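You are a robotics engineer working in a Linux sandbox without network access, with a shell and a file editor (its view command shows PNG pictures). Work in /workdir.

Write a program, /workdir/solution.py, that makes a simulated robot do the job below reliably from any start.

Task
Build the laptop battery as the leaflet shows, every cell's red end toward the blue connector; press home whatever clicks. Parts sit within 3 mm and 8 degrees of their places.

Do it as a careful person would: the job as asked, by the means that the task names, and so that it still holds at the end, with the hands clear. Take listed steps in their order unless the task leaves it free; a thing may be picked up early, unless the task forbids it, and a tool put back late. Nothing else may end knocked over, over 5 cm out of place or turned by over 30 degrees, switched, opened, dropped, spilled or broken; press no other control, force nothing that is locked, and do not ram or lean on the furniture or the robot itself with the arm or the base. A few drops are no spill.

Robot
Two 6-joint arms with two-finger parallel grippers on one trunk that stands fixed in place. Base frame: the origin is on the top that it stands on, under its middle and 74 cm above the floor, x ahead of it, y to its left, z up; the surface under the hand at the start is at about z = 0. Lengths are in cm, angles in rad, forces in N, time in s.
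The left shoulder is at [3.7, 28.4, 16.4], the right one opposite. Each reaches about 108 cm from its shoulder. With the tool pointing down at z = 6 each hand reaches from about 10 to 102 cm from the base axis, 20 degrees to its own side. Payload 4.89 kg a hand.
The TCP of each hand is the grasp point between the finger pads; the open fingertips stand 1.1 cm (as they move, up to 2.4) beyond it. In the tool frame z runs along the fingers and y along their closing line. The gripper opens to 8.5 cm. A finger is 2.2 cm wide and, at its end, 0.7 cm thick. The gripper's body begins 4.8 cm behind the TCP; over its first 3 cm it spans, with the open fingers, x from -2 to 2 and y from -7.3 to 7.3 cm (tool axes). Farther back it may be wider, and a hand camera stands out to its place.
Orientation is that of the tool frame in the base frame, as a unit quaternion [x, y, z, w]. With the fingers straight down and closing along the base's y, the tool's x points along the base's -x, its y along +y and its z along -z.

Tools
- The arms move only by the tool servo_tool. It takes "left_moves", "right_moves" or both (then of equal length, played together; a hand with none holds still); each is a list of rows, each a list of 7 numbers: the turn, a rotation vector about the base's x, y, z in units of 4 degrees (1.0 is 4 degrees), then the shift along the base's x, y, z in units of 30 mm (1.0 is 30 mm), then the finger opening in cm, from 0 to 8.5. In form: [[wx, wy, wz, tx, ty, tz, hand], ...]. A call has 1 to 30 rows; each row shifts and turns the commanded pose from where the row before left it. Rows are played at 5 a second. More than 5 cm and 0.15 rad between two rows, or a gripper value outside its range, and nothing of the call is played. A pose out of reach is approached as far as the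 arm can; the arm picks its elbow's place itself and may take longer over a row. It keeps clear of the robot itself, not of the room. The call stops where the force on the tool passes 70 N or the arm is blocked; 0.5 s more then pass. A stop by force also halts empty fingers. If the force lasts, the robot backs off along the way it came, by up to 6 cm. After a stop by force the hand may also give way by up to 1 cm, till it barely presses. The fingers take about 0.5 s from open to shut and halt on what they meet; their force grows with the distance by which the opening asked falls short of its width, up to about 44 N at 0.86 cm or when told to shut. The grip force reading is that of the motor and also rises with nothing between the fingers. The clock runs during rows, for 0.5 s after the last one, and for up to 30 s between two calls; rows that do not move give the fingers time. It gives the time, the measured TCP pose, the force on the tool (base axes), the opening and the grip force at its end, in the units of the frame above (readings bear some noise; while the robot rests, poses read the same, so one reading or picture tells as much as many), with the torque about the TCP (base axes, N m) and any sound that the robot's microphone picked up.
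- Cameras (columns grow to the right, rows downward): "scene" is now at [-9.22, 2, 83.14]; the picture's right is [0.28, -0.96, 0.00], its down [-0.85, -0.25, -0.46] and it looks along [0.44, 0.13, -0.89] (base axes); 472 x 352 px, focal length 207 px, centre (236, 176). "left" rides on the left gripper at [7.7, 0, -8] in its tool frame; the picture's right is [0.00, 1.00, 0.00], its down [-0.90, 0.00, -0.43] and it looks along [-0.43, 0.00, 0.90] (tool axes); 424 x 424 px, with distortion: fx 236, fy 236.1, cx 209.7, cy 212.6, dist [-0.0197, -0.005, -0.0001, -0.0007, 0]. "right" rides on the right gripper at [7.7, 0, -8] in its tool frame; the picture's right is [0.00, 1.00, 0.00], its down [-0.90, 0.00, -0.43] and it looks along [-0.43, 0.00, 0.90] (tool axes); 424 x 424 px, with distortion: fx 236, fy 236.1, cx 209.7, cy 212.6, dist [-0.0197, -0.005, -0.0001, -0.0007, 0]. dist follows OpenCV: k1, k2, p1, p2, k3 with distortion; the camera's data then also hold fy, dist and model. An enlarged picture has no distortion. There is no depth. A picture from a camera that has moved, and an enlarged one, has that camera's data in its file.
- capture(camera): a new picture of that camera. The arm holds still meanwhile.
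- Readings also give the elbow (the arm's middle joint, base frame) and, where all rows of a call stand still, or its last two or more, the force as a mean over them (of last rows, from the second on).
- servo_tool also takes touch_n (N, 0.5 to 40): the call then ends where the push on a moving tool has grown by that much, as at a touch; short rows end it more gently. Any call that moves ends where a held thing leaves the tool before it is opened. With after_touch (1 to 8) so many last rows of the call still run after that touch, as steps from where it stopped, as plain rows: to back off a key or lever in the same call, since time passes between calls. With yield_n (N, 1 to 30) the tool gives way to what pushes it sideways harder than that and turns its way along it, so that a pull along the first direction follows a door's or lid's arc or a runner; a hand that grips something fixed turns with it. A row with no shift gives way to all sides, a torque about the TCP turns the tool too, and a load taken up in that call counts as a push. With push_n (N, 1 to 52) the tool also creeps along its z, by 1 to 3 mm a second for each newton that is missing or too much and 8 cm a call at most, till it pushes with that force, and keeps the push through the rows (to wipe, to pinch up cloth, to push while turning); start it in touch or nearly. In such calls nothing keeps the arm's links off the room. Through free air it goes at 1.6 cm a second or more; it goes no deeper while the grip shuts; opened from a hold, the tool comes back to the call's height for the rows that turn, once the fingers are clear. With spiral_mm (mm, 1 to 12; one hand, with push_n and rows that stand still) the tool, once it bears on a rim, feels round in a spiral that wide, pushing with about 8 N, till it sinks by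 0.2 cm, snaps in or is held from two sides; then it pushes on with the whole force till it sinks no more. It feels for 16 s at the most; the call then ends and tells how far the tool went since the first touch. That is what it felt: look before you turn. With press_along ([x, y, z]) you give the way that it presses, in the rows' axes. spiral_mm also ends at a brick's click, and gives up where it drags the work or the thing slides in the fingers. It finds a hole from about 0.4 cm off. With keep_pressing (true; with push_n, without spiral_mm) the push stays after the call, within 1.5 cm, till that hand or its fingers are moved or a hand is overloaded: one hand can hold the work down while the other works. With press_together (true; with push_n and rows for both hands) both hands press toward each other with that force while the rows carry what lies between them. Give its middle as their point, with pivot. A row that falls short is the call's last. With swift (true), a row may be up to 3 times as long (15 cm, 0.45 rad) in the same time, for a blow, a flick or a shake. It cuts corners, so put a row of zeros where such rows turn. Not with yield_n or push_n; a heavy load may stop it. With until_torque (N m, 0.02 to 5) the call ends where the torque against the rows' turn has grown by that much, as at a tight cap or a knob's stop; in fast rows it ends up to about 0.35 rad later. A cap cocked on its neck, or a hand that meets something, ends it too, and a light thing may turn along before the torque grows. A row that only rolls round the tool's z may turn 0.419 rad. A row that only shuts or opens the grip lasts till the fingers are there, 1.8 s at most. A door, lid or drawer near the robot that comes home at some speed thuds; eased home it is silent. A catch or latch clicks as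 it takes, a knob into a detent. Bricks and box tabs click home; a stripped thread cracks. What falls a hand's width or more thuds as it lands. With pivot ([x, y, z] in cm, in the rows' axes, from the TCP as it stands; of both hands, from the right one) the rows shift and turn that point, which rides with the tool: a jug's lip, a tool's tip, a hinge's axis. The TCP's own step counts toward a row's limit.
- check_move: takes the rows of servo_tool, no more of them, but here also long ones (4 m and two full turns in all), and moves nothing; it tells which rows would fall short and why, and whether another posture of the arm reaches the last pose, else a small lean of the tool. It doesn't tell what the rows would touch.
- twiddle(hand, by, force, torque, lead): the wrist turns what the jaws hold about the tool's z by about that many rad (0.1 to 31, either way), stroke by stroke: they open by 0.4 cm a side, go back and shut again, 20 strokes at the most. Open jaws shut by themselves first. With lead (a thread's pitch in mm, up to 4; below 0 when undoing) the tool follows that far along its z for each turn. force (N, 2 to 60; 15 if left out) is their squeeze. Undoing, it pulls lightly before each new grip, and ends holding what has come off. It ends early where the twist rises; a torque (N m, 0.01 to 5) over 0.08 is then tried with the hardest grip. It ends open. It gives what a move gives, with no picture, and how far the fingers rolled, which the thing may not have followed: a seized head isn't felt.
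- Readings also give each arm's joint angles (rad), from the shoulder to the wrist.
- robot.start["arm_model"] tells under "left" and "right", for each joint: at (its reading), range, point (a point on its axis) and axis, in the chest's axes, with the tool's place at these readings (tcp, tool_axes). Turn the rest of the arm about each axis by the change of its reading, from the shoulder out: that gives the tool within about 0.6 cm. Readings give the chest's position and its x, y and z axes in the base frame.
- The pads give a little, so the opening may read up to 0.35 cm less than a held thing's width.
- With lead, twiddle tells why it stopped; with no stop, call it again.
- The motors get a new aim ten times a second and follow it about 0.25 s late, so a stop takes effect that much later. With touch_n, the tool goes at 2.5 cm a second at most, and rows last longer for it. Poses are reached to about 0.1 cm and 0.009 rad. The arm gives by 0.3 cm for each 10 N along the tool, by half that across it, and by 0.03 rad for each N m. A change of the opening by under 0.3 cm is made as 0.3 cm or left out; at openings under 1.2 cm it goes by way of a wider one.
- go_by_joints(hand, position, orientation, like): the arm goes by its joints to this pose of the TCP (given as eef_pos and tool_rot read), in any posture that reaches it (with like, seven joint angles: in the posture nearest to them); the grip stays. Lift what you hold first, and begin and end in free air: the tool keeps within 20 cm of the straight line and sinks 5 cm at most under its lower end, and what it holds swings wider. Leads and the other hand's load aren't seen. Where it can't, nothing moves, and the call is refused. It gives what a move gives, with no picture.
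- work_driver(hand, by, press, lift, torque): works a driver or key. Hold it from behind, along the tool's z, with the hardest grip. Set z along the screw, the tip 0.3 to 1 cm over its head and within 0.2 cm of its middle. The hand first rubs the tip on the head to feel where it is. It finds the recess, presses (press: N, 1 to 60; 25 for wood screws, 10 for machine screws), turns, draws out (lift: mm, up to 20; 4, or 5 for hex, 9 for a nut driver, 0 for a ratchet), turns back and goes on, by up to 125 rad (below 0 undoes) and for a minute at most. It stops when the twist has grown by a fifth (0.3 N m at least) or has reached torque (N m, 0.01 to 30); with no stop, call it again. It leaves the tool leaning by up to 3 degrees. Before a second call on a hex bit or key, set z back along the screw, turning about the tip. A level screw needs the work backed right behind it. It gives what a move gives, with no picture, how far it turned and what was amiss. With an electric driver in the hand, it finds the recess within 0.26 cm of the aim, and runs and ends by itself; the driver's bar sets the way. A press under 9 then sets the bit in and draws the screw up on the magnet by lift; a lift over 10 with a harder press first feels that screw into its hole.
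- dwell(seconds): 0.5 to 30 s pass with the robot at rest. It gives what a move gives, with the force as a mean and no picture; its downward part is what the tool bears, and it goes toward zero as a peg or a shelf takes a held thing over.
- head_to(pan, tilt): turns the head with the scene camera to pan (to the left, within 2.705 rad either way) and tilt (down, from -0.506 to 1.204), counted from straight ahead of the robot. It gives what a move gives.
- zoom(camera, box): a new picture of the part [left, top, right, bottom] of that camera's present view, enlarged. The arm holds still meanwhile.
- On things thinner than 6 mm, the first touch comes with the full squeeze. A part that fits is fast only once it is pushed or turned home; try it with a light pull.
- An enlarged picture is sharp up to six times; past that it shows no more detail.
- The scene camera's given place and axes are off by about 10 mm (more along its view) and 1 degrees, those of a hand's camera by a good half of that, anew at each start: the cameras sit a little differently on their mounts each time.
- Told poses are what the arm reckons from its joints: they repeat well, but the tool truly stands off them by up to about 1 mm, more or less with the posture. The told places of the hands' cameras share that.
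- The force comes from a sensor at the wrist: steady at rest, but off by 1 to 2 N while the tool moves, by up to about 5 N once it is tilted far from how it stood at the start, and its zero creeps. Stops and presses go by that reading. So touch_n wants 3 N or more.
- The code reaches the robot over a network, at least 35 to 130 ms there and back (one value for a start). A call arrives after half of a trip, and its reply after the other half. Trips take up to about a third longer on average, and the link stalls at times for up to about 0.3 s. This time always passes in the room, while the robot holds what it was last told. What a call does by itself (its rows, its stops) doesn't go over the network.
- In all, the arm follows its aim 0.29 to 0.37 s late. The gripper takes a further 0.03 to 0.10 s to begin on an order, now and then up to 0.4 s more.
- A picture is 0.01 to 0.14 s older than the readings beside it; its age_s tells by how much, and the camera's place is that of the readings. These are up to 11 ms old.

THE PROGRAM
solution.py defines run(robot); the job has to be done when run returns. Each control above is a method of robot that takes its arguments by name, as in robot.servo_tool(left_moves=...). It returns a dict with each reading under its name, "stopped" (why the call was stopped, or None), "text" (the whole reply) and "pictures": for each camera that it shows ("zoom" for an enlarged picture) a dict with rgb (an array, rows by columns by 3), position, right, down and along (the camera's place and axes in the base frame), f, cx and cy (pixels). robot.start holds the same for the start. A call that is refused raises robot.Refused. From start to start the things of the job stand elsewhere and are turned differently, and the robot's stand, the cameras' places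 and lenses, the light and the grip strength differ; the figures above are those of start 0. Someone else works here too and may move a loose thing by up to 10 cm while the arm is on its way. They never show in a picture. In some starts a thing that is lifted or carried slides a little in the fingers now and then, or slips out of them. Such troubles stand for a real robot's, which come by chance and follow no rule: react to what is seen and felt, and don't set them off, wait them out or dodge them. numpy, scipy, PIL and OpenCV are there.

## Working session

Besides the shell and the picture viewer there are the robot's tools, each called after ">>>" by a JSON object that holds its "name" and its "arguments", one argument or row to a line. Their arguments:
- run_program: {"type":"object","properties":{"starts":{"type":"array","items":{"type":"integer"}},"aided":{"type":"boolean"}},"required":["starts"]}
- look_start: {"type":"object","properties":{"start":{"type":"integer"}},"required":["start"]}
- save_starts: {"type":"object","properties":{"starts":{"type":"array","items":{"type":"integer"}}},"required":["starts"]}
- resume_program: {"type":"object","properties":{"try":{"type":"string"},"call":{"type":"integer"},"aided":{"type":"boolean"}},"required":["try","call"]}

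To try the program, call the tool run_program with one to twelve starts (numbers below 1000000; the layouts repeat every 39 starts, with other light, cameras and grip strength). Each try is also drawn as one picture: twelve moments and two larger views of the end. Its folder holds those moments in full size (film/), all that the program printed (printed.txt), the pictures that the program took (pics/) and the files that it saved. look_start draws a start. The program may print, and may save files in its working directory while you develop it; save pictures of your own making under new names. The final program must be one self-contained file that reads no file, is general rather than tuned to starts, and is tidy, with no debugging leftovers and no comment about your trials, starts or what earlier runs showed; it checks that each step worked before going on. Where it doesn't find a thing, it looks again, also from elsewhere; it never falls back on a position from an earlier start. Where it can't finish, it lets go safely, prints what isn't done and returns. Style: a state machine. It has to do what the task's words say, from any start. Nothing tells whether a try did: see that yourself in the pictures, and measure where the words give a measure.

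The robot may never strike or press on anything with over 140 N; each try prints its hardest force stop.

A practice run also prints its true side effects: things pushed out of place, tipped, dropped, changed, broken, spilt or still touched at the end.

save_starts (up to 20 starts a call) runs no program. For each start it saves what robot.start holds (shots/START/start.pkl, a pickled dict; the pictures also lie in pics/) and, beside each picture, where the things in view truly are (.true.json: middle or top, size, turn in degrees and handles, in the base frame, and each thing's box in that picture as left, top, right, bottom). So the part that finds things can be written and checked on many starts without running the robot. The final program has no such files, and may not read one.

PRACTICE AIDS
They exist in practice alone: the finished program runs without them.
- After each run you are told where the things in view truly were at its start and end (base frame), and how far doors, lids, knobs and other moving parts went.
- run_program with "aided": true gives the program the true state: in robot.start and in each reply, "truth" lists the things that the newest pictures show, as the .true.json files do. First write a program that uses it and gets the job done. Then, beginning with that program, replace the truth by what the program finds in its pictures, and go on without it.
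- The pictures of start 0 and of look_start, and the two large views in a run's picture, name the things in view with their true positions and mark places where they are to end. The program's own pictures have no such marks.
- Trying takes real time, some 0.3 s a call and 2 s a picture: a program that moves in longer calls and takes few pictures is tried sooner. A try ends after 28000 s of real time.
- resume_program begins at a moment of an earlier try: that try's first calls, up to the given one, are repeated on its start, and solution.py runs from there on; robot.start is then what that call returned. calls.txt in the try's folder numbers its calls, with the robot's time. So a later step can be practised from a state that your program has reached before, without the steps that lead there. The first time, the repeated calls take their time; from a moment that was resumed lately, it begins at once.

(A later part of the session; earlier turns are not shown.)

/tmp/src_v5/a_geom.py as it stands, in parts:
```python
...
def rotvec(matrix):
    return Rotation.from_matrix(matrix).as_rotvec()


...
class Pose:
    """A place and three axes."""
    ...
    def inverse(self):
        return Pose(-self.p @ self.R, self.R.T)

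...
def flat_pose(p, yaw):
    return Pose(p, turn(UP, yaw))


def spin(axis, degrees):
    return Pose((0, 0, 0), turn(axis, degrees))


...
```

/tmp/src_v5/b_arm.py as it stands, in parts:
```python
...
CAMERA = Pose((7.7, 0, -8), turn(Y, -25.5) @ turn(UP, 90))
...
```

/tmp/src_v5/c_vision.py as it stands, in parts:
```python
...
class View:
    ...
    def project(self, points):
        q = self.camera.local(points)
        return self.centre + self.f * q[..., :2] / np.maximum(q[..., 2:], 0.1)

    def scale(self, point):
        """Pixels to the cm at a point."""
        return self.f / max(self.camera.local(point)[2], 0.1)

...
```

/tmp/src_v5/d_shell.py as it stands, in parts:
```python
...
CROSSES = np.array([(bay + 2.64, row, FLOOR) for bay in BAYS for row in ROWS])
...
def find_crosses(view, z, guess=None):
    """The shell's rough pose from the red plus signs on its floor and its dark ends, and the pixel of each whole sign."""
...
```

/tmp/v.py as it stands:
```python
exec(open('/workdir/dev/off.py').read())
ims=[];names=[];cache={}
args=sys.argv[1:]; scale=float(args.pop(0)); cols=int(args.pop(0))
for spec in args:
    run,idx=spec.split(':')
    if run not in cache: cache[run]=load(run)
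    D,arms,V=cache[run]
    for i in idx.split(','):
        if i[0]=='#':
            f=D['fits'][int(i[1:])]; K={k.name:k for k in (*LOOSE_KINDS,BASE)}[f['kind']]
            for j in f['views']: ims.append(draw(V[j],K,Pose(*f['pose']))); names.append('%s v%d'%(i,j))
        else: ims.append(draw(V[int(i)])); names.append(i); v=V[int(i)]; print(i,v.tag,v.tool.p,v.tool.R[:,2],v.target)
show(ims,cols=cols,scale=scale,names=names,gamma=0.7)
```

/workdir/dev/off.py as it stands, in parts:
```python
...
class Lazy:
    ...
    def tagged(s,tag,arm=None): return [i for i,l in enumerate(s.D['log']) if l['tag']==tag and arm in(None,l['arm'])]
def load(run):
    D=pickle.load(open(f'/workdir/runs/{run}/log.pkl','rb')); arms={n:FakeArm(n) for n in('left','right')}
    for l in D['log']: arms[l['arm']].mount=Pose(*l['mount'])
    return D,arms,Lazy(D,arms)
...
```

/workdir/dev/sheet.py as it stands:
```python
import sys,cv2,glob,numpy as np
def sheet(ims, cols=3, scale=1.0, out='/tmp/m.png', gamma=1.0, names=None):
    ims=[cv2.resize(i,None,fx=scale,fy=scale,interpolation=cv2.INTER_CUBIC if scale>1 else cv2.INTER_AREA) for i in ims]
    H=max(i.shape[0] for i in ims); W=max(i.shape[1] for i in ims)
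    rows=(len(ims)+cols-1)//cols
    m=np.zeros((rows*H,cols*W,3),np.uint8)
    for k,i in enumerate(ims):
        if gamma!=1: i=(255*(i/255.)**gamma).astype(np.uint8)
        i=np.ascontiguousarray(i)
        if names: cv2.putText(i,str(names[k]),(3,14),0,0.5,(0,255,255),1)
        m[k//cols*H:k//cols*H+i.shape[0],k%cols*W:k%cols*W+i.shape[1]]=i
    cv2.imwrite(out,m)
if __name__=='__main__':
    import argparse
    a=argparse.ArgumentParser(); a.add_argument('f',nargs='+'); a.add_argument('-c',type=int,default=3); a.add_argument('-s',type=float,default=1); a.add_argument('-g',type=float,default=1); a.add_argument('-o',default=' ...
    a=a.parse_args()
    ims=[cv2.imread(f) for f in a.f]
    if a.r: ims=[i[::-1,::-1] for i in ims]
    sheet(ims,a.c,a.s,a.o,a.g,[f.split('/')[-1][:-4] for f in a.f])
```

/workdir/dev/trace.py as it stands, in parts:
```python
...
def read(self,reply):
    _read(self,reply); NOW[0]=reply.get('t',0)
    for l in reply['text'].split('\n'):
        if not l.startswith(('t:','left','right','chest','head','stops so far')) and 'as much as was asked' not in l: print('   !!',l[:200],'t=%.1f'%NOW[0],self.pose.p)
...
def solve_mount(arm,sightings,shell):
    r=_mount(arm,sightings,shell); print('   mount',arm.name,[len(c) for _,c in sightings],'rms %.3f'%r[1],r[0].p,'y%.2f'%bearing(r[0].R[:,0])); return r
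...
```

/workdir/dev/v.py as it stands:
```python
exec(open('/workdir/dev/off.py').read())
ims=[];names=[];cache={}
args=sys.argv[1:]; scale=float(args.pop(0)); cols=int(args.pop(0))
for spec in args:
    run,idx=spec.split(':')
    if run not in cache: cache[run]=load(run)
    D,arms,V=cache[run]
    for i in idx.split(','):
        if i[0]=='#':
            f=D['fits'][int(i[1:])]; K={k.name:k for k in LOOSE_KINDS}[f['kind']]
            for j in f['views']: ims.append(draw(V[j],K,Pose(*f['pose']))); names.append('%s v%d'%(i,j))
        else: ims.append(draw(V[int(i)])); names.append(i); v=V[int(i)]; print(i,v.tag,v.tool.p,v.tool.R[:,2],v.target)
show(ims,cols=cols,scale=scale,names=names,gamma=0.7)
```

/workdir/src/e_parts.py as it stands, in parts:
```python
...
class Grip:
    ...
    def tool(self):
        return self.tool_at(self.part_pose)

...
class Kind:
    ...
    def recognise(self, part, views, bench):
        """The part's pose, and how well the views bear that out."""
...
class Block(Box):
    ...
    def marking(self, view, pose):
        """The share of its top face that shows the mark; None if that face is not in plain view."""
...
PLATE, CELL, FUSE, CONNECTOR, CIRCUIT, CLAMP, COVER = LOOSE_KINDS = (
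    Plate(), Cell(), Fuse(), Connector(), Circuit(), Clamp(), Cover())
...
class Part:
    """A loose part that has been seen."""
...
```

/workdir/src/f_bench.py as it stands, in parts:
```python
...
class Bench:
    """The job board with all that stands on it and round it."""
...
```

```bash
cd /workdir && cat src/f_bench.py; python3 dev/v.py 0.75 4 029_start42:10,11,12,13,14,15,16,31
```

```text
# ---------------------------------------------------------------- what is known of the bench

class Bench:
    """The job board with all that stands on it and round it."""

    # The holders that stand on the job board, as (middle, size) in the shell's frame.
    HOLDERS = ([((u, -6.5, 0.4), (1.5, 1.0, 0.8)) for u in (17.5, 21.3, 25.1, 28.9)]
               + [((u, -8.0, 0.4), (0.9, 1.7, 0.8)) for u in (-4, 4)]
               + [((u, 1.7, 0.4), (1.2, 2.5, 0.8)) for u in (18.0, 23.2, 28.4)])
    # Flat stretches of the board where a part can be put down, in the same frame.
    CLEARINGS = ([(u, v) for u in (21, 25, 17.5, 29) for v in (8, 10.5)] + [(u, v) for u in (-19, -24, -29) for v in (9, 11)]
                 + [(u, -10) for u in (11, -11, 0, 20)] + [(u, 9.5) for u in (0, 7, -7)])

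    def __init__(self, shell):
        self.board = self.shell = shell
        self.sighted = False    # whether the shell has been measured since it was last touched
        self.places = leaflet_steps()
        self.parts, self.clutter, self.rejected = [], [], []
        self.misses = 0         # how often a part was not where it was expected
        self.leaflet = leaflet_pose(shell((2, 15.5, -1)), bearing(shell.R[:, 0]))
        self.leaflet_width = 64

    # where things are

    @property
    def top(self):
        return self.board.p[2]

    def over_board(self, p):
        return np.all(np.abs(self.board.local(p) - BOARD_MIDDLE)[:2] < BOARD_SIZE[:2] / 2)

    def over_shell(self, p, margin=0.0):
        return np.all(np.abs(self.shell.local(p))[:2] < SHELL_SIZE[:2] / 2 + margin)

    def ground(self, p):
        return self.top - (0 if self.over_board(p) else BOARD_SIZE[2])

    def settle(self, view, point, height):
        """The spot along the line of sight to point that lies height over the shell, the board or the table."""
        on_shell, on_board, on_table = (view.at_height(view.project(point), self.top + rise + height) for rise in (1, 0, -BOARD_SIZE[2]))
        return on_shell if self.over_shell(on_shell) else on_board if self.over_board(on_board) else on_table

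    def lay(self, kind, views, pose, support):
        """The pose made to rest flat on the board, the table or a holder, if the views bear that out as well."""
        flat = laid_flat(pose)
        if flat.degrees_from(pose) < (22 if kind is CLAMP else 13) and not self.over_shell(pose.p):
            for ground in (self.top, self.top - BOARD_SIZE[2], self.top + 0.8)[:3 if kind is CLAMP else 2]:
                rise = ground + kind.extent(lowest_axis(pose)) - pose.p[2]
                if abs(rise) < 0.35:
                    resting, backing = fit(LEVEL_CLAMP if kind is CLAMP else kind, flat.raised(rise), views, LEVEL, reach=0.3)
                    if backing > support - (0.25 if kind is CIRCUIT else 0.15):
                        return resting, backing
        return pose, support

    def seats(self, place):
        """The poses, alike to look at, in which a part fills the place."""
        return [self.shell @ place.seat @ spin(UP, twin) for twin in place.kind.twins]

    def place_of(self, part):
        """The open place that a part has got into, and its seat there; or (None, None)."""
        for place in self.places:
            if place.kind is part.kind and not place.filled:
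                for seat in self.seats(place):
                    off = np.abs(seat.local(part.pose.p))
                    if np.all(off < (0.5, 0.35, part.kind.caught + 0.15)) and part.kind.turned_by(part.pose, seat) < 16:
                        return place, seat
        return None, None

    # what the arms keep clear of

    def floor(self):
        return [Solid(self.board @ Pose((0, 0, -6)), (300, 300, 10)), Solid(self.board @ Pose(BOARD_MIDDLE), BOARD_SIZE)]

    def leaflet_solids(self):
        sheet = vec(self.leaflet_width, LEAFLET_SIZE[1], 3)
        stand = flat_pose(self.leaflet.p, bearing(self.leaflet.R[:, 0]))
        return [Solid(self.leaflet @ Pose((0, sheet[1] / 2, -1.5)), sheet),
                Solid(stand @ Pose((0, 10.5, 0)), (self.leaflet_width, 20, 1))]

    def fitted(self, kinds=LOOSE_KINDS, without=None):
        return [place.kind.solid(self.seats(place)[0]) for place in self.places
                if place.filled and place.kind in kinds and place is not without]

    def battery(self, without=None):
        return ([Solid(self.shell.raised(0.6), (*SHELL_SIZE[:2], 1.2))] + self.fitted(without=without)
                + [Solid(self.shell @ Pose((peg, MIDDLE_RIB, 1.2)), (0.6, 0.4, 2.5)) for peg in PEGS])

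    def things(self, without=None):
        """All that stands on the floor, but for one part or one filled place."""
        brackets = [Solid(self.board @ Pose((u * 11.9, v * 2.6, 0.25)), (2.2, 2.2, 0.5)) for u, v in product((-1, 1), repeat=2)]
        holders = [Solid(self.board @ Pose(middle), size) for middle, size in self.HOLDERS]
        loose = [part.kind.solid(part.pose) for part in self.parts if part is not without]
        return self.leaflet_solids() + self.clutter + brackets + holders + self.battery(without) + loose

    def bears(self, part, pose):
        """Whether there is something for the part to lie on at that pose."""
        body = pose(part.kind.points)
        return any(solid.distance(body).min() < 0.6 for solid in self.floor() + self.things(part))

    def hidden(self, eye, point):
        """Whether the leaflet stands between an eye and a point."""
        return self.leaflet_solids()[0].distance(np.linspace(eye, point, 60)).min() < 0

    # the loose parts

    def known(self, kind):
        return [part for part in self.parts if part.kind is kind]

    def wanted(self, kind):
        """How many parts of a kind are still to be found."""
        return sum(place.kind is kind and not place.filled for place in self.places) - len(self.known(kind))

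    def neighbours(self, part):
        return [other for other in self.parts if other is not part and other.kind.solid(other.pose).distance(part.pose.p)[0] < 4]

    def accounted_for(self, kind, pose, but=None):
        """Whether something seen at pose is a thing that is known already, other than the part given."""
        lookalikes = {FUSE: (PLATE, CONNECTOR), CLAMP: (COVER,)}.get(kind, ())
        others = [part for part in self.parts if part is not but]
        known = self.fitted((kind, *lookalikes)) + [part.kind.solid(part.pose) for part in others if part.kind in lookalikes]
        near = 1.4 if but is None else min(1.4, but.pose.cm_from(pose))
        return (any(solid.distance(pose.p)[0] < 0.3 for solid in known)
                or any(solid.distance(pose.p)[0] < -0.5 for solid in self.clutter)
                or any(part.kind is kind and part.pose.cm_from(pose) < near for part in others))

    def take_in(self, view, kinds=(COVER, *LOOSE_KINDS[:-1])):
        """Adds the loose parts and the cloth that a picture shows."""
        for _, area, outline in view.blobs(view.tint("orange") > 0.5, self.top + 1):
            middle, length, width, heading = rectangle(outline)
            if area > 25 and width > 3:
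                self.clutter.append(Solid(flat_pose(middle, heading), (length + 1, width + 1, 9)))
        for kind in kinds:
            if all(place.filled for place in self.places if place.kind is kind):
                continue
            for pose in kind.spot(view, self):
                plain = view.inside(view.project(pose.p), 8) and not self.hidden(view.camera.p, pose.p)
                rejected = any(part.kind is kind and part.pose.cm_from(pose) < 1 for part in self.rejected)
                likely = self.wanted(kind) > 0 or not self.over_shell(pose.p, 1)
                if plain and likely and not rejected and not self.accounted_for(kind, pose):
                    self.parts.append(Part(kind, pose))

    def update(self, part, pose):
        """Notes where a part has been recognised, and strikes off what was only another sighting of it."""
        part.pose, part.proven = pose, True
        self.parts = [other for other in self.parts if other is part or other.kind is not part.kind or other.pose.cm_from(pose) > 1]

    def note_neighbours(self, part, views):
        """Measures what lies round a part in close views of it."""
        self.take_in(views[0], (CELL, FUSE, CONNECTOR))
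        for other in self.neighbours(part):
            if other.kind in (CELL, COVER, FUSE, CONNECTOR):
                kind = other.kind
                pose, support = kind.recognise(other, views, self) if isinstance(kind, Block) else kind.measure(other.pose, views)
                other.pose = pose if support > 0.5 else other.pose

    def strike_off(self, part):
        self.parts.remove(part)
        self.misses += 1
        if not part.proven:
            self.rejected.append(part)
10 calibrate [34.5   5.46 15.49] [-0.01  0.31 -0.95] [34.52  9.81  1.26]
11 calibrate [34.55 16.95  9.93] [ 0.   -0.35 -0.94] [34.52  9.81  1.26]
12 calibrate [39.45 17.84 14.27] [-0.14 -0.   -0.99] [34.52  9.81  1.26]
13 calibrate [39.58  9.78 24.1 ] [-0.17  0.   -0.99] [34.52  9.81  1.26]
14 calibrate [39.54  1.83 14.27] [-0.14 -0.   -0.99] [34.52  9.81  1.26]
15 calibrate [34.53  2.62  9.92] [-0.    0.35 -0.94] [34.52  9.81  1.26]
16 calibrate [34.54 14.11 15.48] [ 0.01 -0.31 -0.95] [34.52  9.81  1.26]
31 pick [28.3  -6.8   8.12] [ 0. -0. -1.] [28.29 -6.9   1.94]
```

View /tmp/m.png

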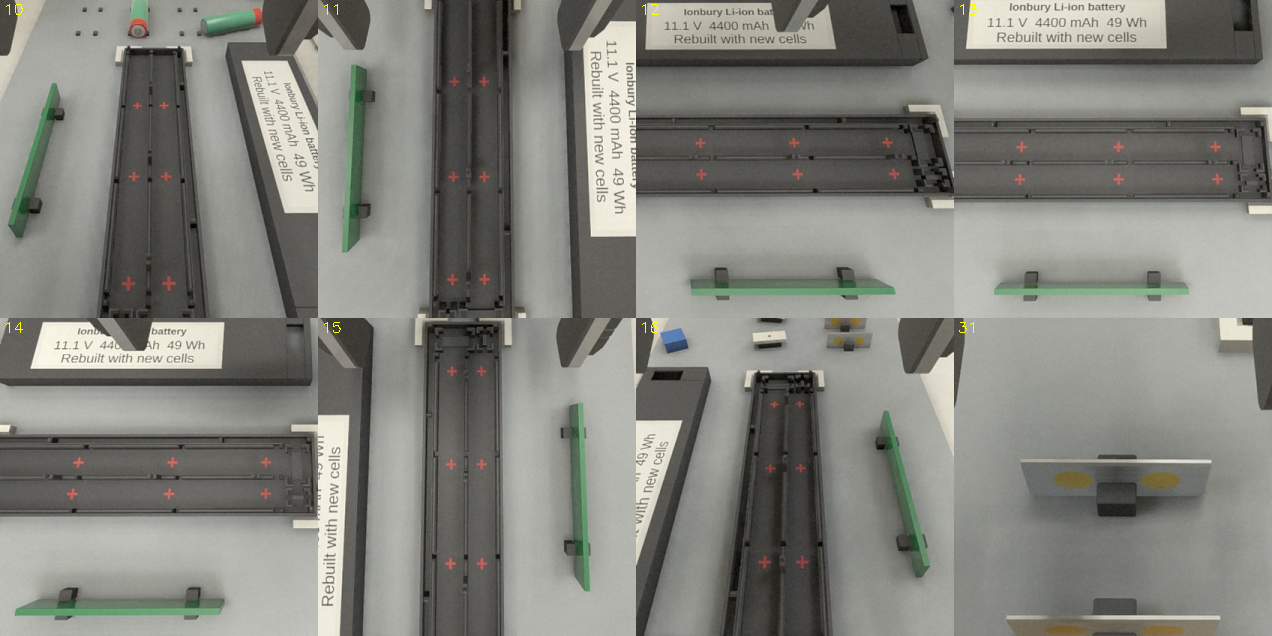

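```bash
cd /workdir && cat src/c_vision.py | sed -n 1,110p; cat > /tmp/c.py <<'E'
exec(open('/workdir/dev/off.py').read())
for run in sys.argv[1:]:
  D,arms,V=load(run)
  T=[t for l in D['log'] for t in l['truth'] if 'lower battery' in t['name']][0]
  for name in('left','right'):
    idx=V.tagged('calibrate',name)[:7]; arm=arms[name]; arm.mount=Pose((0,0,0))
    guess=flat_pose(np.array(T['centre'])*(1,1,0)+(0,0,1),-90)
    S=[(V[i],find_crosses(V[i],1.2,guess)[1]) for i in idx]
    sh,err=solve_mount(arm,S,guess); print(run,name,'rms %.3f'%err,sh.p,'mount',arm.mount.p,np.degrees(rotvec(arm.mount.R)))
    for v,c in S:
        r=np.array([(v.project(sh(CROSSES[i]))-p)/v.scale(sh(CROSSES[i])) for i,p in c.items()]); print('   ',v.index,'age',D['log'][v.index]['pic']['age_s'],r.mean(0).round(3),np.abs(r-r.mean(0)).max().round(3))
E
python3 /tmp/c.py 029_start42 029_start49; sed -n 25,56p runs/029_start42/calls.txt
```

```text
# ---------------------------------------------------------------- pictures

HUES = {"red": (3, 20, 0.40), "green": (140, 42, 0.27), "gold": (43, 13, 0.48), "blue": (218, 20, 0.42),
        "orange": (24, 9, 0.60)}


def ramp(values, middle, width):
    return np.clip((values - middle) / width + 0.5, 0, 1)


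class View:
    """One picture with its camera."""

    def __init__(self, picture, arm):
        self.arm = arm
        self.told = Pose(picture["position"] + arm.offset, np.column_stack([picture[k] for k in ("right", "down", "along")]))
        self.f, self.centre = picture["f"], vec(picture["cx"], picture["cy"])
        rgb = cv2.GaussianBlur(picture["rgb"].astype(np.float32) / 255, (0, 0), 0.7)
        if arm.white is None:
            arm.white = self.colour_cast(rgb)
        self.rgb = rgb / arm.white
        self.grey = self.rgb.mean(axis=2)
        self.hue, self.saturation, self.value = cv2.split(cv2.cvtColor(self.rgb, cv2.COLOR_RGB2HSV))
        self.maps, self.blind = {}, np.zeros(self.grey.shape, np.float32)
        self.hide(hand_solids(arm.pose, arm.width)[:FINGER_BOXES], 0.04)

    @staticmethod
    def colour_cast(rgb):
        """The colour of the pale things that fill most of a wide view."""
        pixels = rgb.reshape(-1, 3)
        top = pixels.max(axis=1)
        pale = pixels[(top > np.median(top) * 0.7) & (top < 0.98) & (pixels.min(axis=1) > 0.68 * top)]
        cast = np.mean(pale / pale.mean(axis=1, keepdims=True), axis=0) if len(pale) else np.ones(3)
        return cast.astype(np.float32)

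    @property
    def camera(self):
        return self.told @ self.arm.mount

    def project(self, points):
        q = self.camera.local(points)
        return self.centre + self.f * q[..., :2] / np.maximum(q[..., 2:], 0.1)

    def scale(self, point):
        """Pixels to the cm at a point."""
        return self.f / max(self.camera.local(point)[2], 0.1)

    def rays(self, pixels):
        q = (np.asarray(pixels, float) - self.centre) / self.f
        return np.concatenate([q, np.ones_like(q[..., :1])], axis=-1) @ self.camera.R.T

    def at_height(self, pixels, z):
        rays, origin = self.rays(pixels), self.camera.p
        return origin + rays * ((z - origin[2]) / np.minimum(rays[..., 2:], -0.05))

    def inside(self, pixels, margin=0):
        return np.all((pixels >= margin) & (pixels <= np.array(self.grey.shape[::-1]) - 1 - margin), axis=-1)

    def sample(self, image, pixels):
        return map_coordinates(image, [pixels[..., 1], pixels[..., 0]], order=1, mode="nearest")

    def tint(self, name):
        """How much each pixel has the named colour or shade."""
        if name not in self.maps:
            self.maps[name] = self.make_tint(name).astype(np.float32)
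        return self.maps[name]

    def make_tint(self, name):
        if name == "cell":
            return np.minimum(1, cv2.morphologyEx(self.tint("green") + self.tint("red"), cv2.MORPH_CLOSE, np.ones((5, 5))))
        if name == "circuit":
            hue = cv2.cvtColor(cv2.GaussianBlur(self.rgb, (0, 0), 1.2), cv2.COLOR_RGB2HSV)[..., 0]
            return self.tint("green") * (1 - 0.7 * ramp(hue, 153, 14))
        if name == "bright":
            return np.log(np.maximum(self.rgb.min(axis=2), 0.03)) * 2.2
        if name == "dark":
            return -np.minimum(self.value / np.percentile(self.value, 85), 1) * 1.8
        if name == "pale":
            shrink = 2 / self.scale(self.at_height(vec(212, 212), 1))
            small = cv2.resize(np.clip(self.grey * 200, 1, 255).astype(np.uint8), None, None, shrink, shrink, cv2.INTER_AREA)
            return self.grey * 200 / cv2.resize(cv2.medianBlur(small, 15), self.grey.shape[::-1]) * (self.saturation < 0.25)
        hue, spread, least = HUES[name]
        return ramp(spread - np.abs(wrap(self.hue - hue)), 0, 8) * ramp(self.saturation, least, 0.2) * ramp(self.value, 0.1, 0.08)

    def mask(self, tint, level, operation=cv2.MORPH_OPEN, pixels=3):
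        return cv2.morphologyEx((self.tint(tint) > level).astype(np.uint8), operation, np.ones((pixels, pixels))) > 0

    def hide(self, solids, margin):
        """Marks the pixels that the solids cover as telling nothing of what is behind them."""
        for solid in solids:
            points = solid.corners(margin)
            if self.camera.local(points)[:, 2].min() > 0.5:
                cv2.fillConvexPoly(self.blind, cv2.convexHull(self.project(points).round().astype(np.int32)), 1)

    def blobs(self, mask, z):
        """The patches of a mask as (middle, area, outline), laid on the level z."""
        count, labels, stats, middles = cv2.connectedComponentsWithStats((mask & (self.blind < 0.5)).astype(np.uint8))
        found = []
        for index in range(1, count):
            if stats[index, cv2.CC_STAT_AREA] >= 4:
                middle, across, down = self.at_height(middles[index] + [[0, 0], [1, 0], [0, 1]], z)
                area = stats[index, cv2.CC_STAT_AREA] * np.linalg.norm(np.cross(across - middle, down - middle))
                hull = cv2.convexHull(np.argwhere(labels == index)[:, ::-1].astype(np.int32))[:, 0]
                found.append((middle, area, self.at_height(hull, z)))
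        return found

    def edges(self, points, pose, tint, sign, reach):
        """Spots on the outline of a convex body, their outward normals, and where the picture has its edge."""
029_start42 left rms 0.006 [34.77 10.57  1.06] mount [ 0.33 -0.47 -0.27] [-0.51 -0.81  0.23]
    3 age 0.094 [ 0.01 -0.  ] 0.012
    4 age 0.097 [-0. -0.] 0.009
    5 age 0.103 [0. 0.] 0.003
    6 age 0.092 [-0.  0.] 0.005
    7 age 0.099 [0.01 0.01] 0.011
    8 age 0.115 [-0.   -0.01] 0.006
    9 age 0.101 [-0.  0.] 0.006
029_start42 right rms 0.029 [34.82 10.5   1.17] mount [-0.61  0.3  -0.22] [-0.4  -0.19  0.39]
    10 age 0.109 [0.01 0.01] 0.017
    11 age 0.089 [ 0.01 -0.01] 0.028
    12 age 0.098 [ 0.01 -0.  ] 0.027
    13 age 0.09 [0.   0.01] 0.006
    14 age 0.091 [-0.04  0.01] 0.013
    15 age 0.108 [-0.05 -0.  ] 0.061
    16 age 0.088 [ 0.04 -0.04] 0.047
029_start49 left rms 0.008 [29.79 10.49  1.09] mount [ 0.13 -0.1  -0.45] [-0.11  0.48 -0.6 ]
    3 age 0.015 [-0.02 -0.01] 0.008
    4 age 0.033 [0.01 0.01] 0.008
    5 age 0.039 [-0. -0.] 0.006
    6 age 0.043 [0.01 0.  ] 0.007
    7 age 0.026 [ 0.   -0.01] 0.008
    8 age 0.043 [ 0.01 -0.  ] 0.006
    9 age 0.014 [-0.01  0.01] 0.005
029_start49 right rms 0.008 [29.78 10.43  0.92] mount [-0.09  0.22 -0.1 ] [ 0.15  0.1  -0.13]
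    10 age 0.027 [ 0.   -0.01] 0.008
    11 age 0.045 [-0.01  0.01] 0.01
    12 age 0.041 [ 0. -0.] 0.007
    13 age 0.038 [-0. -0.] 0.005
    14 age 0.044 [ 0. -0.] 0.003
    15 age 0.028 [ 0.01 -0.01] 0.006
    16 age 0.045 [-0.    0.01] 0.008
25 26.6 s servo_tool
26 26.7 s zoom
27 26.9 s check_move
28 29.0 s servo_tool
29 30.1 s servo_tool
30 31.2 s servo_tool
31 31.3 s zoom
32 31.7 s check_move
33 35.2 s servo_tool
34 35.3 s check_move
35 38.8 s servo_tool
36 38.9 s zoom
37 39.1 s check_move
38 41.2 s servo_tool
39 41.3 s zoom
40 41.4 s check_move
41 44.9 s servo_tool
42 45.0 s zoom
43 45.2 s check_move
44 46.9 s servo_tool
45 47.0 s zoom
46 47.1 s check_move
47 48.9 s servo_tool
48 49.0 s zoom
49 49.1 s check_move
50 52.6 s servo_tool
51 52.8 s zoom
52 52.9 s check_move
53 55.0 s servo_tool
54 55.1 s zoom
55 55.4 s zoom
56 55.5 s check_move
```

```bash
cd /workdir && cat > /tmp/c.py <<'E'
exec(open('/workdir/dev/off.py').read())
run='029_start42'
D,arms,V=load(run)
T=[t for l in D['log'] for t in l['truth'] if 'lower battery' in t['name']][0]
name='right'
idx=V.tagged('calibrate',name)[:7]; arm=arms[name]; arm.mount=Pose((0,0,0))
guess=flat_pose(np.array(T['centre'])*(1,1,0)+(0,0,1),-90)
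S=[(V[i],find_crosses(V[i],1.2,guess)[1]) for i in idx]
for k in range(7):
    sh,err=solve_mount(arm,S[:k]+S[k+1:],guess); print('without',idx[k],'rms %.3f'%err,sh.p,'mount',arm.mount.p,np.degrees(rotvec(arm.mount.R)))
    v,c=S[k]; r=np.array([(v.project(sh(CROSSES[i]))-p)/v.scale(sh(CROSSES[i])) for i,p in c.items()]); print('   ',r.round(2).tolist())
for i in idx:
    l=D['log'][i]; tool=Pose(*l['tool']); cam=V[i].told; rel=(tool@CAMERA).inverse()@cam; print(i,rel.p,np.degrees(rotvec(rel.R)))
E
python3 /tmp/c.py
```

```text
without 10 rms 0.030 [34.82 10.51  1.22] mount [-0.63  0.31 -0.27] [-0.39 -0.14  0.42]
    [[-0.01, 0.06], [-0.01, 0.04], [0.01, 0.07], [0.02, 0.06], [0.03, 0.05], [0.03, 0.05]]
without 11 rms 0.030 [34.83 10.49  1.21] mount [-0.62  0.32 -0.24] [-0.38 -0.19  0.39]
    [[0.02, -0.01], [0.03, -0.02], [0.01, -0.05], [0.01, -0.05], [-0.01, -0.08], [-0.0, -0.07]]
without 12 rms 0.030 [34.82 10.5   1.17] mount [-0.64  0.3  -0.22] [-0.38 -0.13  0.36]
    [[0.05, -0.01], [0.05, -0.01], [0.02, -0.01], [0.02, -0.02], [-0.01, -0.01], [-0.01, -0.02]]
without 13 rms 0.029 [34.82 10.5   1.14] mount [-0.6   0.42 -0.17] [-0.03 -0.21  0.38]
    [[0.01, 0.08], [-0.0, 0.08], [0.01, 0.08], [0.01, 0.08], [0.01, 0.08], [0.01, 0.09]]
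without 14 rms 0.028 [34.82 10.49  1.16] mount [-0.62  0.29 -0.26] [-0.43 -0.15  0.29]
    [[-0.08, 0.02], [-0.09, 0.03], [-0.06, 0.03], [-0.06, 0.03], [-0.04, 0.03], [-0.04, 0.04]]
without 15 rms 0.021 [34.8  10.49  1.14] mount [-0.52  0.27 -0.19] [-0.38 -0.37  0.36]
    [[-0.09, -0.04], [-0.11, -0.03], [-0.1, 0.04], [-0.1, 0.04], [-0.1, 0.07], [-0.1, 0.07]]
without 16 rms 0.022 [34.84 10.51  1.14] mount [-0.66  0.27 -0.21] [-0.46 -0.12  0.44]
    [[0.08, -0.03], [0.08, -0.04], [0.07, -0.06], [0.06, -0.07], [0.05, -0.12], [0.05, -0.12]]
10 [0. 0. 0.] [-0.06 -0.02  0.03]
11 [0. 0. 0.] [-0.08  0.11  0.05]
12 [0. 0. 0.] [ 0.02 -0.01  0.05]
13 [0. 0. 0.] [ 0.05  0.08 -0.01]
14 [0. 0. 0.] [0.11 0.04 0.01]
15 [0. 0. 0.] [ 0.03  0.06 -0.02]
16 [ 0. -0.  0.] [ 0.03 -0.05 -0.06]
```

```bash
cd /workdir && grep -n "shell v" runs/029_start42/trace.txt | cut -c1-120 | awk 'NR%3==0'; grep -n -B14 -A6 "fell short\|passed its limit" runs/029_start42/trace.txt | cut -c1-220; grep "heights" runs/029_start42/trace.txt | tr '\n' ' '
```

```text
197:   shell v102 [35.24 10.51  1.06] y-88.16 d[0.03 0.46] [36.0, 10.5, 2.2]
264:   shell v121 [35.94 10.46  1.06] y-88.20 d[ 0. -0.] [36.0, 10.4, 2.2]
308:   shell v139 [35.96 10.49  1.06] y-88.30 d[-0.02  0.02] [36.0, 10.4, 2.2]
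360:   shell v157 [35.96 10.49  1.06] y-88.23 d[0.01 0.01] [36.0, 10.4, 2.2]
470:   shell v209 [35.95 10.46  1.06] y-88.13 d[-0.01  0.01] [36.0, 10.4, 2.2]
770:   shell v323 [36.51 10.6   1.06] y-88.23 d[-0.   -0.06] [36.5, 10.6, 2.2]
643-[pick] t=1975 call=1571 
644-   #750 ion board v[282] sup 0.96 [ 44.81 -14.36   1.22] y92.3 t90.0 d[ 0.1   0.02 -0.  ] w[-0.  -0.   0.2] T[44.7, -14.5, 1.2] y92 t90
645-   take w 1.92 (1.90) F [-1.2 -0.7  2.4]
646-[hand_over] t=1989 call=1578 
647-   #751 ion board v[] sup 0.00 [ 45.14 -14.42   5.7 ] y-179.8 t38.0 d[0. 0. 0.] w[0. 0. 0.] T[44.7, -14.5, 1.2] y92 t90
648-   plan left fit cost 0.0 open 1.30 roll 38 z[ 0.   -0.62 -0.79] 0.6s
649-[pick] t=2000 call=1582 
650-   #752 ion board v[283] sup 0.79 [ 44.87 -14.16   5.7 ] y-179.7 t38.0 d[-0.27  0.27 -0.  ] w[0.  0.  0.2] T[44.9, -14.2, 5.6] y-180 t34
651-   take w 0.36 (0.30) F [-0.9  3.9 -1.4]
652-[insert] t=2024 call=1596 
653-   #753 ion board v[284] sup 0.46 [38.41 11.63  4.65] y92.2 t1.1 d[0.   0.01 0.01] w[-0.1  0.6  0.2] T[38.5, 11.9, 4.7] y92 t2
654-   #754 ion board v[284] sup 0.44 [38.41 11.62  4.61] y92.2 t1.0 d[0.   0.01 0.04] w[-0.1  0.5  0.3] T[38.5, 11.9, 4.7] y92 t2
655-   HOLD ion board truth-expected (tool axes) [ 0.28  0.07 -0.05] tilt 2; taken [ 0.   -0.03 -0.  ]
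656-   SHORT goal [38.36 11.47  6.44] [ 0.  0. -1.] pose [38.43 11.46  6.77] deg 0.4 elbow 18.0 roll -62 F [ 0.   0.5 14.2]
657:insert: the left arm fell short
658-[recover] t=2033 call=1602 
659-   feel (20,) free left [-0.08  0.04 -0.31] F [-1.   0.4 -0.6] w 0.31 
660-[set_aside] t=2038 call=1605 
661-   spots 4 failures 0
662-   take_in v285 {'clamp': -6, 'shell': -1}
663-   feel (4,) touch left [ 0.05 -0.01  0.27] F [-1.   0.8  0. ] w 0.31 
--
689-The protection board at (-0.9, 2.4) cm from the shell's middle could not be put in.
690-SKIPPED protection board at (-0.9, 2.4) cm from the shell's middle
691-[examine] t=2127 call=1668 cell clamp [-5.78 -0.25]
692-   recognise ell clamp v[295, 296] #775 sup 0.00 [30.13  8.71  2.06] y-177.6 t0.0 R2[0. 0. 1.] 
693-The cell clamp is not where it was expected.
694-[examine] t=2138 call=1678 cell clamp [-5.78 -0.25]
695-   recognise ell clamp v[297, 298] #787 sup 0.35 [36.83 -7.62  1.7 ] y-79.7 t12.8 R2[-0.03  0.22  0.98] T[38.6, -7.4, 2.0] y-80 t0
696-The cell clamp is not where it was expected.
697-[examine] t=2143 call=1684 cell clamp [-5.78 -0.25]
698-   recognise ell clamp v[299, 300] #800 sup 0.97 [38.57 -7.32  2.02] y100.2 t0.0 R2[0. 0. 1.] T[38.6, -7.4, 2.0] y-80 t0
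699-   take_in v299 {'board': -1, 'clamp': -4, 'shell': -1}
700-   plan right fit cost 0.0 open 2.70 roll -20 z[-0.  0. -1.] 1.4s
701-[pick] t=2147 call=1691 
702-   #801 ell clamp v[301] sup 0.90 [38.59 -7.33  2.02] y100.2 t0.0 d[ 0.02 -0.01 -0.  ] w[-0.  0.  0.] T[38.6, -7.4, 2.0] y-80 t0
703:   !! stopped in row 2 (right hand): the force on the tool passed its limit at 70 N (the readings are from after the stop); the commanded pose is now the measured one t=2154.7 [38.57 -7.32  4.3 ]
704-   take w 0.00 (1.60) F [ 0.2 -0.1  0.8]
705:pick: the right arm was stopped: stopped in row 2 (right hand): the force on the tool passed its limit at 70 N (the readings are from after the stop); the commanded pose is now the measured one
706-[recover] t=2155 call=1696 
707-   feel (20,) free left [-0.02 -0.    0.04] F [-0.1 -0.8 -1.1] w 0.6 
708-[examine] t=2159 call=1698 cell clamp [-5.78 -0.25]
709-   recognise ell clamp v[302, 303] #803 sup 0.02 [24.59 -3.12  2.06] y-57.4 t0.0 R2[0. 0. 1.] 
710-The cell clamp is not where it was expected.
711-[examine] t=2162 call=1704 cell clamp [-5.78 -0.25]
   heights [] snapped False    heights [] snapped False    heights [] snapped False    heights [-0.01] snapped False    heights [-0.01] snapped False    heights [-0.] snapped False    heights [-0.08] snapped False    heights [-0.05] snapped False    heights [-0.06] snapped False    heights [0.01] snapped True    heights [-0.19] snapped True    heights [-0.32] snapped True 
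```

```bash
cd /workdir && for s in 39 40 41 42 43 46 48 49 51 54 56 57; do echo $s $(grep "mount" runs/029_start$s/trace.txt | awk '{print $(NF-1)}' | tr -d ']') "|" $(grep "heights" runs/029_start$s/trace.txt | sed 's/snapped.*//; s/heights//' | tr -s ' ' | tr '\n' ' '); done
```

```text
39 1.05 0.99 | [] [] [] [] [-0.05] [-0.05] [-0.07] [-0.08] [-0.02] [-0.03] [-0.02] [0.05] [-0.03 -0.02] [-0.05] [-0.05] [-0.03] [-0.05] [-0.03 -0.04 -0.04]
40 1.08 0.98 | [] [] [] [] [-0.12] [-0.12] [-0.13] [-0.13] [-0.09] [-0.09] [-0.02] [-0.] [-0.07 -0.06] [-0.02] [-0.05] [-0.05] [-0.07 -0.08 -0.08]
41 1.02 0.96 | [] [] [] [] [-0.03] [0.02] [-0.04] [-0.01] [-0.01] [-0.03] [-0.] [0.06] [-0.01 0.01] [-0.03] [-0.03] [0.01] [-0.01 -0.02 -0.04]
42 1.06 1.17 | [] [] [] [-0.01] [-0.01] [-0.] [-0.08] [-0.05] [-0.06] [0.01] [-0.19] [-0.32]
43 1.06 1.02 | [] [] [] [] [-0.11] [-0.06] [-0.02] [-0.04] [-0.01] [-0.04] [-0.03] [0.03] [-0.07 -0.09] [-0.02] [-0.05] [-0.06] [-0.06 -0.05 -0.06]
46 1.04 0.97 | [] [] [] [] [-0.02] [-0.04] [0.01] [-0.07] [-0.03] [-0.06] [-0.] [0.02] [-0.06 -0.07] [-0.04] [-0.03] [-0.01] [-0.05 -0.05 -0.04]
48 0.98 | [] [] [] [] [-0.02] [-0.04] [0.] [-0.03] [0.01] [-0.02] [0.02] [0.06] [0. 0.] [-0.02] [-0.03] [-0.02] [-0.08 -0.07 -0.06]
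49 1.09 0.92 | [] [] [] [] [-0.06] [-0.04] [-0.05] [-0.01] [-0.02] [-0.05] [0.06] [-0.02 0. ] [0.03] [0.03] [0.] [0.02 0. 0.03]
51 0.98 0.97 | [] [] [] [] [0.04] [-0.04] [0.02] [0.01] [-0.04] [-0.] [-0.08] [-0.04] [-0.11 -0.1 ] [-0.09] [-0.09] [-0.12] [-0.1 -0.09 -0.1 ]
54 1.06 0.95 | [] [] [] [] [-0.07] [-0.03] [-0.08] [-0.04] [-0.07] [-0.05] [-0.02] [0.] [-0.03 -0.02] [-0.04] [-0.01] [-0.01] [-0.05 -0.06 -0.06]
56 1.06 0.94 | [] [] [] [] [-0.06] [-0.02] [-0.05] [-0.07] [-0.06] [-0.07] [0.03] [0.06] [ 0.01 -0.01] [-0.01] [0.01] [-0.02] [-0.06 -0.06 -0.04]
57 1.02 0.93 | [] [] [] [] [-0.01] [-0.02] [-0.01] [-0.02] [-0.02] [-0.02] [-0.07] [-0.02] [-0.08 -0.07] [-0.14] [-0.09] [-0.07] [-0.1 -0.1 -0.09]
```

```bash
cd /workdir && grep -n "thermal fuse \[" runs/029_start57/trace.txt | head -3; awk '/examine.*thermal fuse/{f=1} f{print; n++} n>75{exit}' runs/029_start57/trace.txt | cut -c1-200
```

```text
228:[examine] t=688 call=567 thermal fuse [10.88 -1.59]
238:[examine] t=714 call=586 thermal fuse [10.88 -1.59]
248:[examine] t=740 call=605 thermal fuse [10.88 -1.59]
[examine] t=688 call=567 thermal fuse [10.88 -1.59]
   recognise rmal fuse v[114, 115, 116] #248 sup 0.83 [ 47.35 -24.5    0.4 ] y-124.7 t90.0 R2[ 0.  1. -0.] T[47.3, -24.6, 0.4] y56 t90
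   take_in v114 {'clamp': -1}
   plan right move cost 13.1 open 2.30 roll -114 z[ 0.28  0.41 -0.87] 0.7s
[pick] t=697 call=577 
   #249 rmal fuse v[117] sup 0.99 [ 47.36 -24.58   0.4 ] y-123.9 t90.0 d[ 0.01 -0.08 -0.  ] w[-0.  -0.   0.8] T[47.3, -24.6, 0.4] y56 t90
   take w 0.00 (1.40) F [-0.5 -1.4 -1.3]
pick: the fingers missed the thermal fuse
[recover] t=710 call=584 
   feel (20,) free left [-0.01  0.04  0.01] F [-0.1 -1.8 -1.8] w 0.6 
[examine] t=714 call=586 thermal fuse [10.88 -1.59]
   recognise rmal fuse v[118, 119, 120] #258 sup 0.88 [ 48.07 -24.56   0.38] y-116.6 t90.0 R2[-0.  1. -0.] T[48.1, -24.7, 0.4] y64 t90
   take_in v118 {'clamp': -1}
   plan right move cost 13.1 open 2.30 roll -104 z[ 0.22  0.45 -0.87] 0.9s
[pick] t=723 call=596 
   #259 rmal fuse v[121] sup 0.99 [ 48.08 -24.62   0.38] y-116.1 t90.0 d[ 0.01 -0.06 -0.  ] w[0.  0.  0.5] T[48.1, -24.7, 0.4] y64 t90
   take w 0.00 (1.40) F [-0.2 -1.4 -1.2]
pick: the fingers missed the thermal fuse
[recover] t=736 call=603 
   feel (20,) free left [-0.02  0.05 -0.02] F [ 0.1 -1.3 -1.8] w 0.6 
[examine] t=740 call=605 thermal fuse [10.88 -1.59]
   recognise rmal fuse v[122, 123, 124] #272 sup 0.82 [ 48.4  -24.56   0.38] y-112.3 t90.0 R2[ 0.  1. -0.] T[48.4, -24.7, 0.4] y68 t90
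   take_in v122 {'clamp': -1}
   plan right move cost 11.8 open 1.90 roll 71 z[ 0.1   0.24 -0.97] 1.2s
[pick] t=752 call=617 
   #273 rmal fuse v[125] sup 0.89 [ 48.34 -24.57   0.38] y-112.5 t90.0 d[-0.06 -0.01 -0.  ] w[-0.  -0.  -0.1] T[48.4, -24.7, 0.4] y68 t90
   take w 1.36 (1.40) F [-0.2 -1.  -0.5]
[set_aside] t=763 call=624 
   spots 56 failures 2
   take_in v126 {'clamp': -1}
   feel (4,) touch left [-0.02 -0.05  0.37] F [ 0.  -0.9  0.3] w 1.36 
[examine] t=776 call=632 thermal fuse [10.88 -1.59]
   recognise rmal fuse v[127, 128, 129] #284 sup 0.94 [ 45.3  -14.43   1.39] y43.9 t90.0 R2[-0. -1. -0.] T[45.3, -14.5, 1.4] y44 t90
   take_in v127 {'clamp': -1}
   plan right roll cost 3.0 open 2.10 roll -81 z[ 0.4  -0.41 -0.82] 1.0s
[pick] t=784 call=642 
   #285 rmal fuse v[130] sup 0.97 [ 45.27 -14.4    1.39] y43.0 t90.0 d[-0.03  0.03 -0.  ] w[-0.   0.  -0.9] T[45.3, -14.5, 1.4] y44 t90
   take w 1.20 (1.20) F [-0.6 -0.3  0.9]
[set_aside] t=798 call=651 
   spots 43 failures 0
   take_in v131 {'clamp': -1}
   feel (4,) touch left [0.02 0.02 0.46] F [0.7 0.2 0.4] w 1.2 
[examine] t=812 call=659 thermal fuse [10.88 -1.59]
   recognise rmal fuse v[132, 133, 134] #298 sup 0.84 [24.99 -0.34  1.72] y90.1 t0.0 R2[-0. -0.  1.] T[25.0, -0.4, 1.7] y89 t180
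   take_in v132 {'clamp': -1}
   plan right fit cost 0.3 open 1.60 roll 41 z[ 0. -0. -1.] 1.1s
[pick] t=822 call=671 
   #299 rmal fuse v[135] sup 0.95 [24.94 -0.33  1.72] y88.3 t0.0 d[-0.05  0.02 -0.  ] w[ 0.  -0.  -1.8] T[25.0, -0.4, 1.7] y89 t180
   take w 0.72 (0.70) F [-0.2 -0.6  0.3]
[insert] t=833 call=678 
   #300 rmal fuse v[136] sup 0.95 [33.16 -0.4   4.52] y90.2 t0.4 d[ 0.02 -0.01  0.01] w[ 0.   0.1 -0. ] T[33.2, -0.5, 4.6] y90 t176
   #301 rmal fuse v[136] sup 0.95 [33.16 -0.38  4.48] y90.2 t0.8 d[ 0.   -0.01  0.05] w[ 0.   0.5 -0. ] T[33.2, -0.5, 4.6] y90 t176
   HOLD rmal fuse truth-expected (tool axes) [ 0.12 -0.02 -0.01] tilt 176; taken [-0.01  0.03  0.06]
   feel (10,) touch left [-0.05  0.08  0.56] F [-0.3 -0.3 -0.3] w 0.72  in shell [-0.08 -0.04  0.06]
[press] t=846 call=688 
   feel (5,) touch left [ 0.14 -0.05  0.61] F [-0.2 -0.4  0.9] w 0.0 
   push snaps 0 F [-3.4 -6.1 50.4] dz -0.09
   feel (5,) touch left [0.   0.02 0.63] F [-0.1 -0.1  0.6] w 0.0 
   heights [-0.07] snapped False
[check] t=865 call=703 
The thermal fuse is not home.
[examine] t=865 call=703 thermal fuse [10.88 -1.59]
   shell v137 [34.84 10.64  1.02] y-89.87 d[-0.14  0.06] [34.9, 10.6, 2.2]
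   recognise rmal fuse v[139, 140, 141] #309 sup 0.82 [33.3  -0.19  2.51] y89.3 t178.3 R2[-0.02 -0.02 -1.  ] T[33.3, -0.3, 2.4] y90 t180
   take_in v139 {'clamp': -1}
   plan right None 2.7s
   recognise rmal fuse v[142, 143, 144] #316 sup 0.86 [33.31 -0.21  2.45] y90.0 t178.3 R2[ 0.   -0.03 -1.  ] T[33.3, -0.3, 2.4] y90 t180
   take_in v142 {'clamp': -1}
   plan left None 2.9s
[clear_way] t=898 call=734 
[examine] t=898 call=734 thermal fuse [10.88 -1.59]
   recognise rmal fuse v[145, 146, 147] #323 sup 0.89 [33.25 -0.2   2.51] y90.7 t176.9 R2[ 0.03 -0.04 -1.  ] T[33.3, -0.3, 2.4] y90 t180
   take_in v145 {'clamp': -1}
   plan right None 2.9s
   recognise rmal fuse v[148, 149, 150] #330 sup 0.87 [33.3  -0.22  2.49] y-88.7 t178.4 R2[ 0.01  0.03 -1.  ] T[33.3, -0.3, 2.4] y90 t180
   take_in v148 {'clamp': -1}
```

```bash
cd /workdir && grep -v "^\[\|^   " runs/029_start49/trace.txt | uniq -c; sed -n 1,16p runs/029_start49/trace.txt | cut -c1-700; awk '/(examine|search).*thermal fuse/{f=1} f{print; n++} n>50{exit}' runs/029_start49/trace.txt | cut -c1-200
```

```text
      1 The thermal fuse at (10.9, -1.6) cm from the shell's middle could not be put in.
      1 SKIPPED thermal fuse at (10.9, -1.6) cm from the shell's middle
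      1 The battery is built.
[survey] t=0 call=0 
[calibrate] t=5 call=5 
   mount left [6, 6, 6, 6, 6, 6, 6] rms 0.008 [29.79 10.49  1.09] y-90.12
   mount right [6, 6, 6, 6, 6, 6, 6] rms 0.008 [29.78 10.43  0.92] y-89.96
[take_stock] t=58 call=58 
   take_in v19 {'plate': 3, 'cell': 6, ' fuse': 1, 'board': 1, 'clamp': 2, 'shell': 1}
   take_in v21 {'cell': 6, ' fuse': 1, 'board': 1, 'shell': 1}
   take_in v22 {'cell': 6}
   take_in v23 {'cell': 6}
   take_in v24 {'cell': 2}
   take_in v25 {}
   leaflet [47.7   1.07  0.09] 43.0 clutter [array([ 31.2 , -42.23,   2.09])] offset [0.01 0.06 0.16]
   plate [23.3 -7.   1.9] 88; ector [36.1 -8.5  1.7] 146; clamp [31.6 -7.5  2.1] -82; plate [ 23.3 -18.4   1.9] 89; plate [ 23.3 -14.6   1.9] 90; plate [ 23.3 -10.8   1.9] 90; clamp [ 31.5 -17.9   2.1] -86; clamp [ 31.5 -12.7   2.1] -99; shell [39.4 10.5  2.1] -89;  fuse [ 45.2 -17.5   0.4] 137; board [21.8 10.8  2. ] 90; cell [19.1 35.8  2.3] -97; cell [22.8 28.6  1.9] 90; cell [28.2 28.7  2.1] -90; cell [37.1 28.3  2.1] 56; cell [27.6 47.6  0.8] -162; cell [42.7 42.7  1.8] -120
[examine] t=69 call=74 contact plate [-11.18  -0.25]
   shell v26 [29.8  10.5   1.09] y-90.12 d[-0.01  0.01] [29.8, 10.5, 2.2]
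   recognise act plate v[28, 29, 30] #30 sup 0.68 [23.31 -7.03  1.98] y90.0 t0.0 R2[ 0. -0.  1.] T[23.3, -7.0, 1.9] y-90 t0
[examine] t=674 call=536 thermal fuse [10.88 -1.59]
   recognise rmal fuse v[106, 107, 108] #225 sup 0.90 [ 45.29 -17.52   0.44] y41.5 t90.0 R2[ 0. -1. -0.] T[45.3, -17.5, 0.4] y-139 t90
   take_in v106 {}
   plan right None 0.4s
   recognise rmal fuse v[109, 110, 111] #236 sup 0.91 [ 45.25 -17.53   0.44] y-138.5 t90.0 R2[-0.  1. -0.] T[45.3, -17.5, 0.4] y-139 t90
   take_in v109 {}
   plan left None 0.3s
[clear_way] t=703 call=561 
[examine] t=703 call=561 thermal fuse [10.88 -1.59]
   recognise rmal fuse v[112, 113, 114] #248 sup 0.85 [ 45.29 -17.53   0.45] y-138.4 t90.0 R2[-0. -1.  0.] T[45.3, -17.5, 0.4] y-139 t90
   take_in v112 {}
   plan right None 0.3s
   recognise rmal fuse v[115, 116, 117] #260 sup 0.84 [ 45.27 -17.53   0.44] y41.5 t90.0 R2[ 0. -1. -0.] T[45.3, -17.5, 0.4] y-139 t90
   take_in v115 {}
   plan left None 0.3s
[clear_way] t=738 call=589 
[nudge] t=738 call=589 
[examine] t=745 call=593 thermal fuse [10.88 -1.59]
   recognise rmal fuse v[118, 119, 120] #271 sup 0.91 [ 45.29 -17.54   0.42] y41.2 t90.0 R2[-0.  1.  0.] T[45.3, -17.5, 0.4] y-139 t90
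   take_in v118 {}
   plan right None 0.3s
   recognise rmal fuse v[121, 122, 123] #282 sup 0.89 [ 45.26 -17.54   0.47] y40.7 t90.0 R2[ 0. -1. -0.] T[45.3, -17.5, 0.4] y-139 t90
   take_in v121 {}
   plan left None 0.3s
[clear_way] t=777 call=619 
[nudge] t=777 call=619 
[examine] t=785 call=623 thermal fuse [10.88 -1.59]
   recognise rmal fuse v[124, 125, 126] #293 sup 0.89 [ 45.29 -17.52   0.45] y-138.4 t90.0 R2[-0. -1. -0.] T[45.3, -17.5, 0.4] y-139 t90
   take_in v124 {}
   plan right None 0.4s
   recognise rmal fuse v[127, 128, 129] #305 sup 0.90 [ 45.25 -17.53   0.45] y41.7 t90.0 R2[ 0.  1. -0.] T[45.3, -17.5, 0.4] y-139 t90
   take_in v127 {}
   plan left None 0.3s
[clear_way] t=813 call=647 
[nudge] t=813 call=647 
[examine] t=821 call=651 thermal fuse [10.88 -1.59]
   recognise rmal fuse v[130, 131, 132] #316 sup 0.93 [ 45.29 -17.53   0.44] y-138.5 t90.0 R2[-0.  1. -0.] T[45.3, -17.5, 0.4] y-139 t90
   take_in v130 {}
   plan right None 0.3s
   recognise rmal fuse v[133, 134, 135] #327 sup 0.94 [ 45.26 -17.54   0.45] y-138.8 t90.0 R2[-0. -1.  0.] T[45.3, -17.5, 0.4] y-139 t90
   take_in v133 {}
   plan left None 0.3s
[clear_way] t=850 call=675 
[nudge] t=850 call=675 
[examine] t=860 call=681 thermal fuse [10.88 -1.59]
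   recognise rmal fuse v[136, 137, 138] #338 sup 0.95 [ 45.3  -17.52   0.44] y-138.6 t90.0 R2[-0. -1.  0.] T[45.3, -17.5, 0.4] y-139 t90
   take_in v136 {}
   plan right None 0.4s
   recognise rmal fuse v[139, 140, 141] #350 sup 0.94 [ 45.25 -17.54   0.45] y41.4 t90.0 R2[ 0. -1. -0.] T[45.3, -17.5, 0.4] y-139 t90
   take_in v139 {}
   plan left None 0.3s
```

```bash
cd /workdir && python3 dev/v.py 0.75 4 029_start57:#284,#298,139,140,141,114,115,116 >/dev/null; cat > /tmp/c.py <<'E'
exec(open('/workdir/dev/off.py').read())
D,arms,V=load('029_start57')
for k in (248,258,284,298,309):
    f=D['fits'][k]; pose=Pose(*f['pose']); views=[V[i] for i in f['views']]
    pose,s=FUSE.recognise(Part(FUSE,pose),views,Bench(flat_pose((34.8,10.5,1.0),-90)))
    print(k,pose.p,pose.R[:,2],s)
    for end in (pose,pose@spin(X,180)): print('   ',end.R[:,2],[FUSE.marking(v,end) for v in views])
E
python3 /tmp/c.py
```

```text
248 [ 47.35 -24.5    0.38] [-0.82  0.57 -0.  ] 0.8135225567145753
    [-0.82  0.57 -0.  ] [None, np.float64(0.14666666666666667), None]
    [ 0.82 -0.57  0.  ] [None, None, None]
258 [ 48.08 -24.56   0.37] [-0.9   0.45 -0.  ] 0.8705155905063944
    [-0.9   0.45 -0.  ] [None, np.float64(0.05333333333333334), None]
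    [ 0.9  -0.45  0.  ] [None, None, None]
284 [ 45.3  -14.43   1.38] [-0.69  0.72 -0.  ] 0.9348356091389893
    [-0.69  0.72 -0.  ] [None, np.float64(0.09866666666666667), None]
    [ 0.69 -0.72  0.  ] [None, None, None]
298 [25.   -0.34  1.71] [ 0.  0. -1.] 0.8448614626608049
    [ 0.  0. -1.] [None, None, None]
    [-0. -0.  1.] [np.float64(0.0), np.float64(0.0), np.float64(0.024)]
309 [33.3  -0.19  2.51] [-0.02 -0.02 -1.  ] 0.8247196271262569
    [-0.02 -0.02 -1.  ] [None, None, None]
    [0.02 0.02 1.  ] [np.float64(0.0), np.float64(0.0), np.float64(0.018666666666666668)]
```

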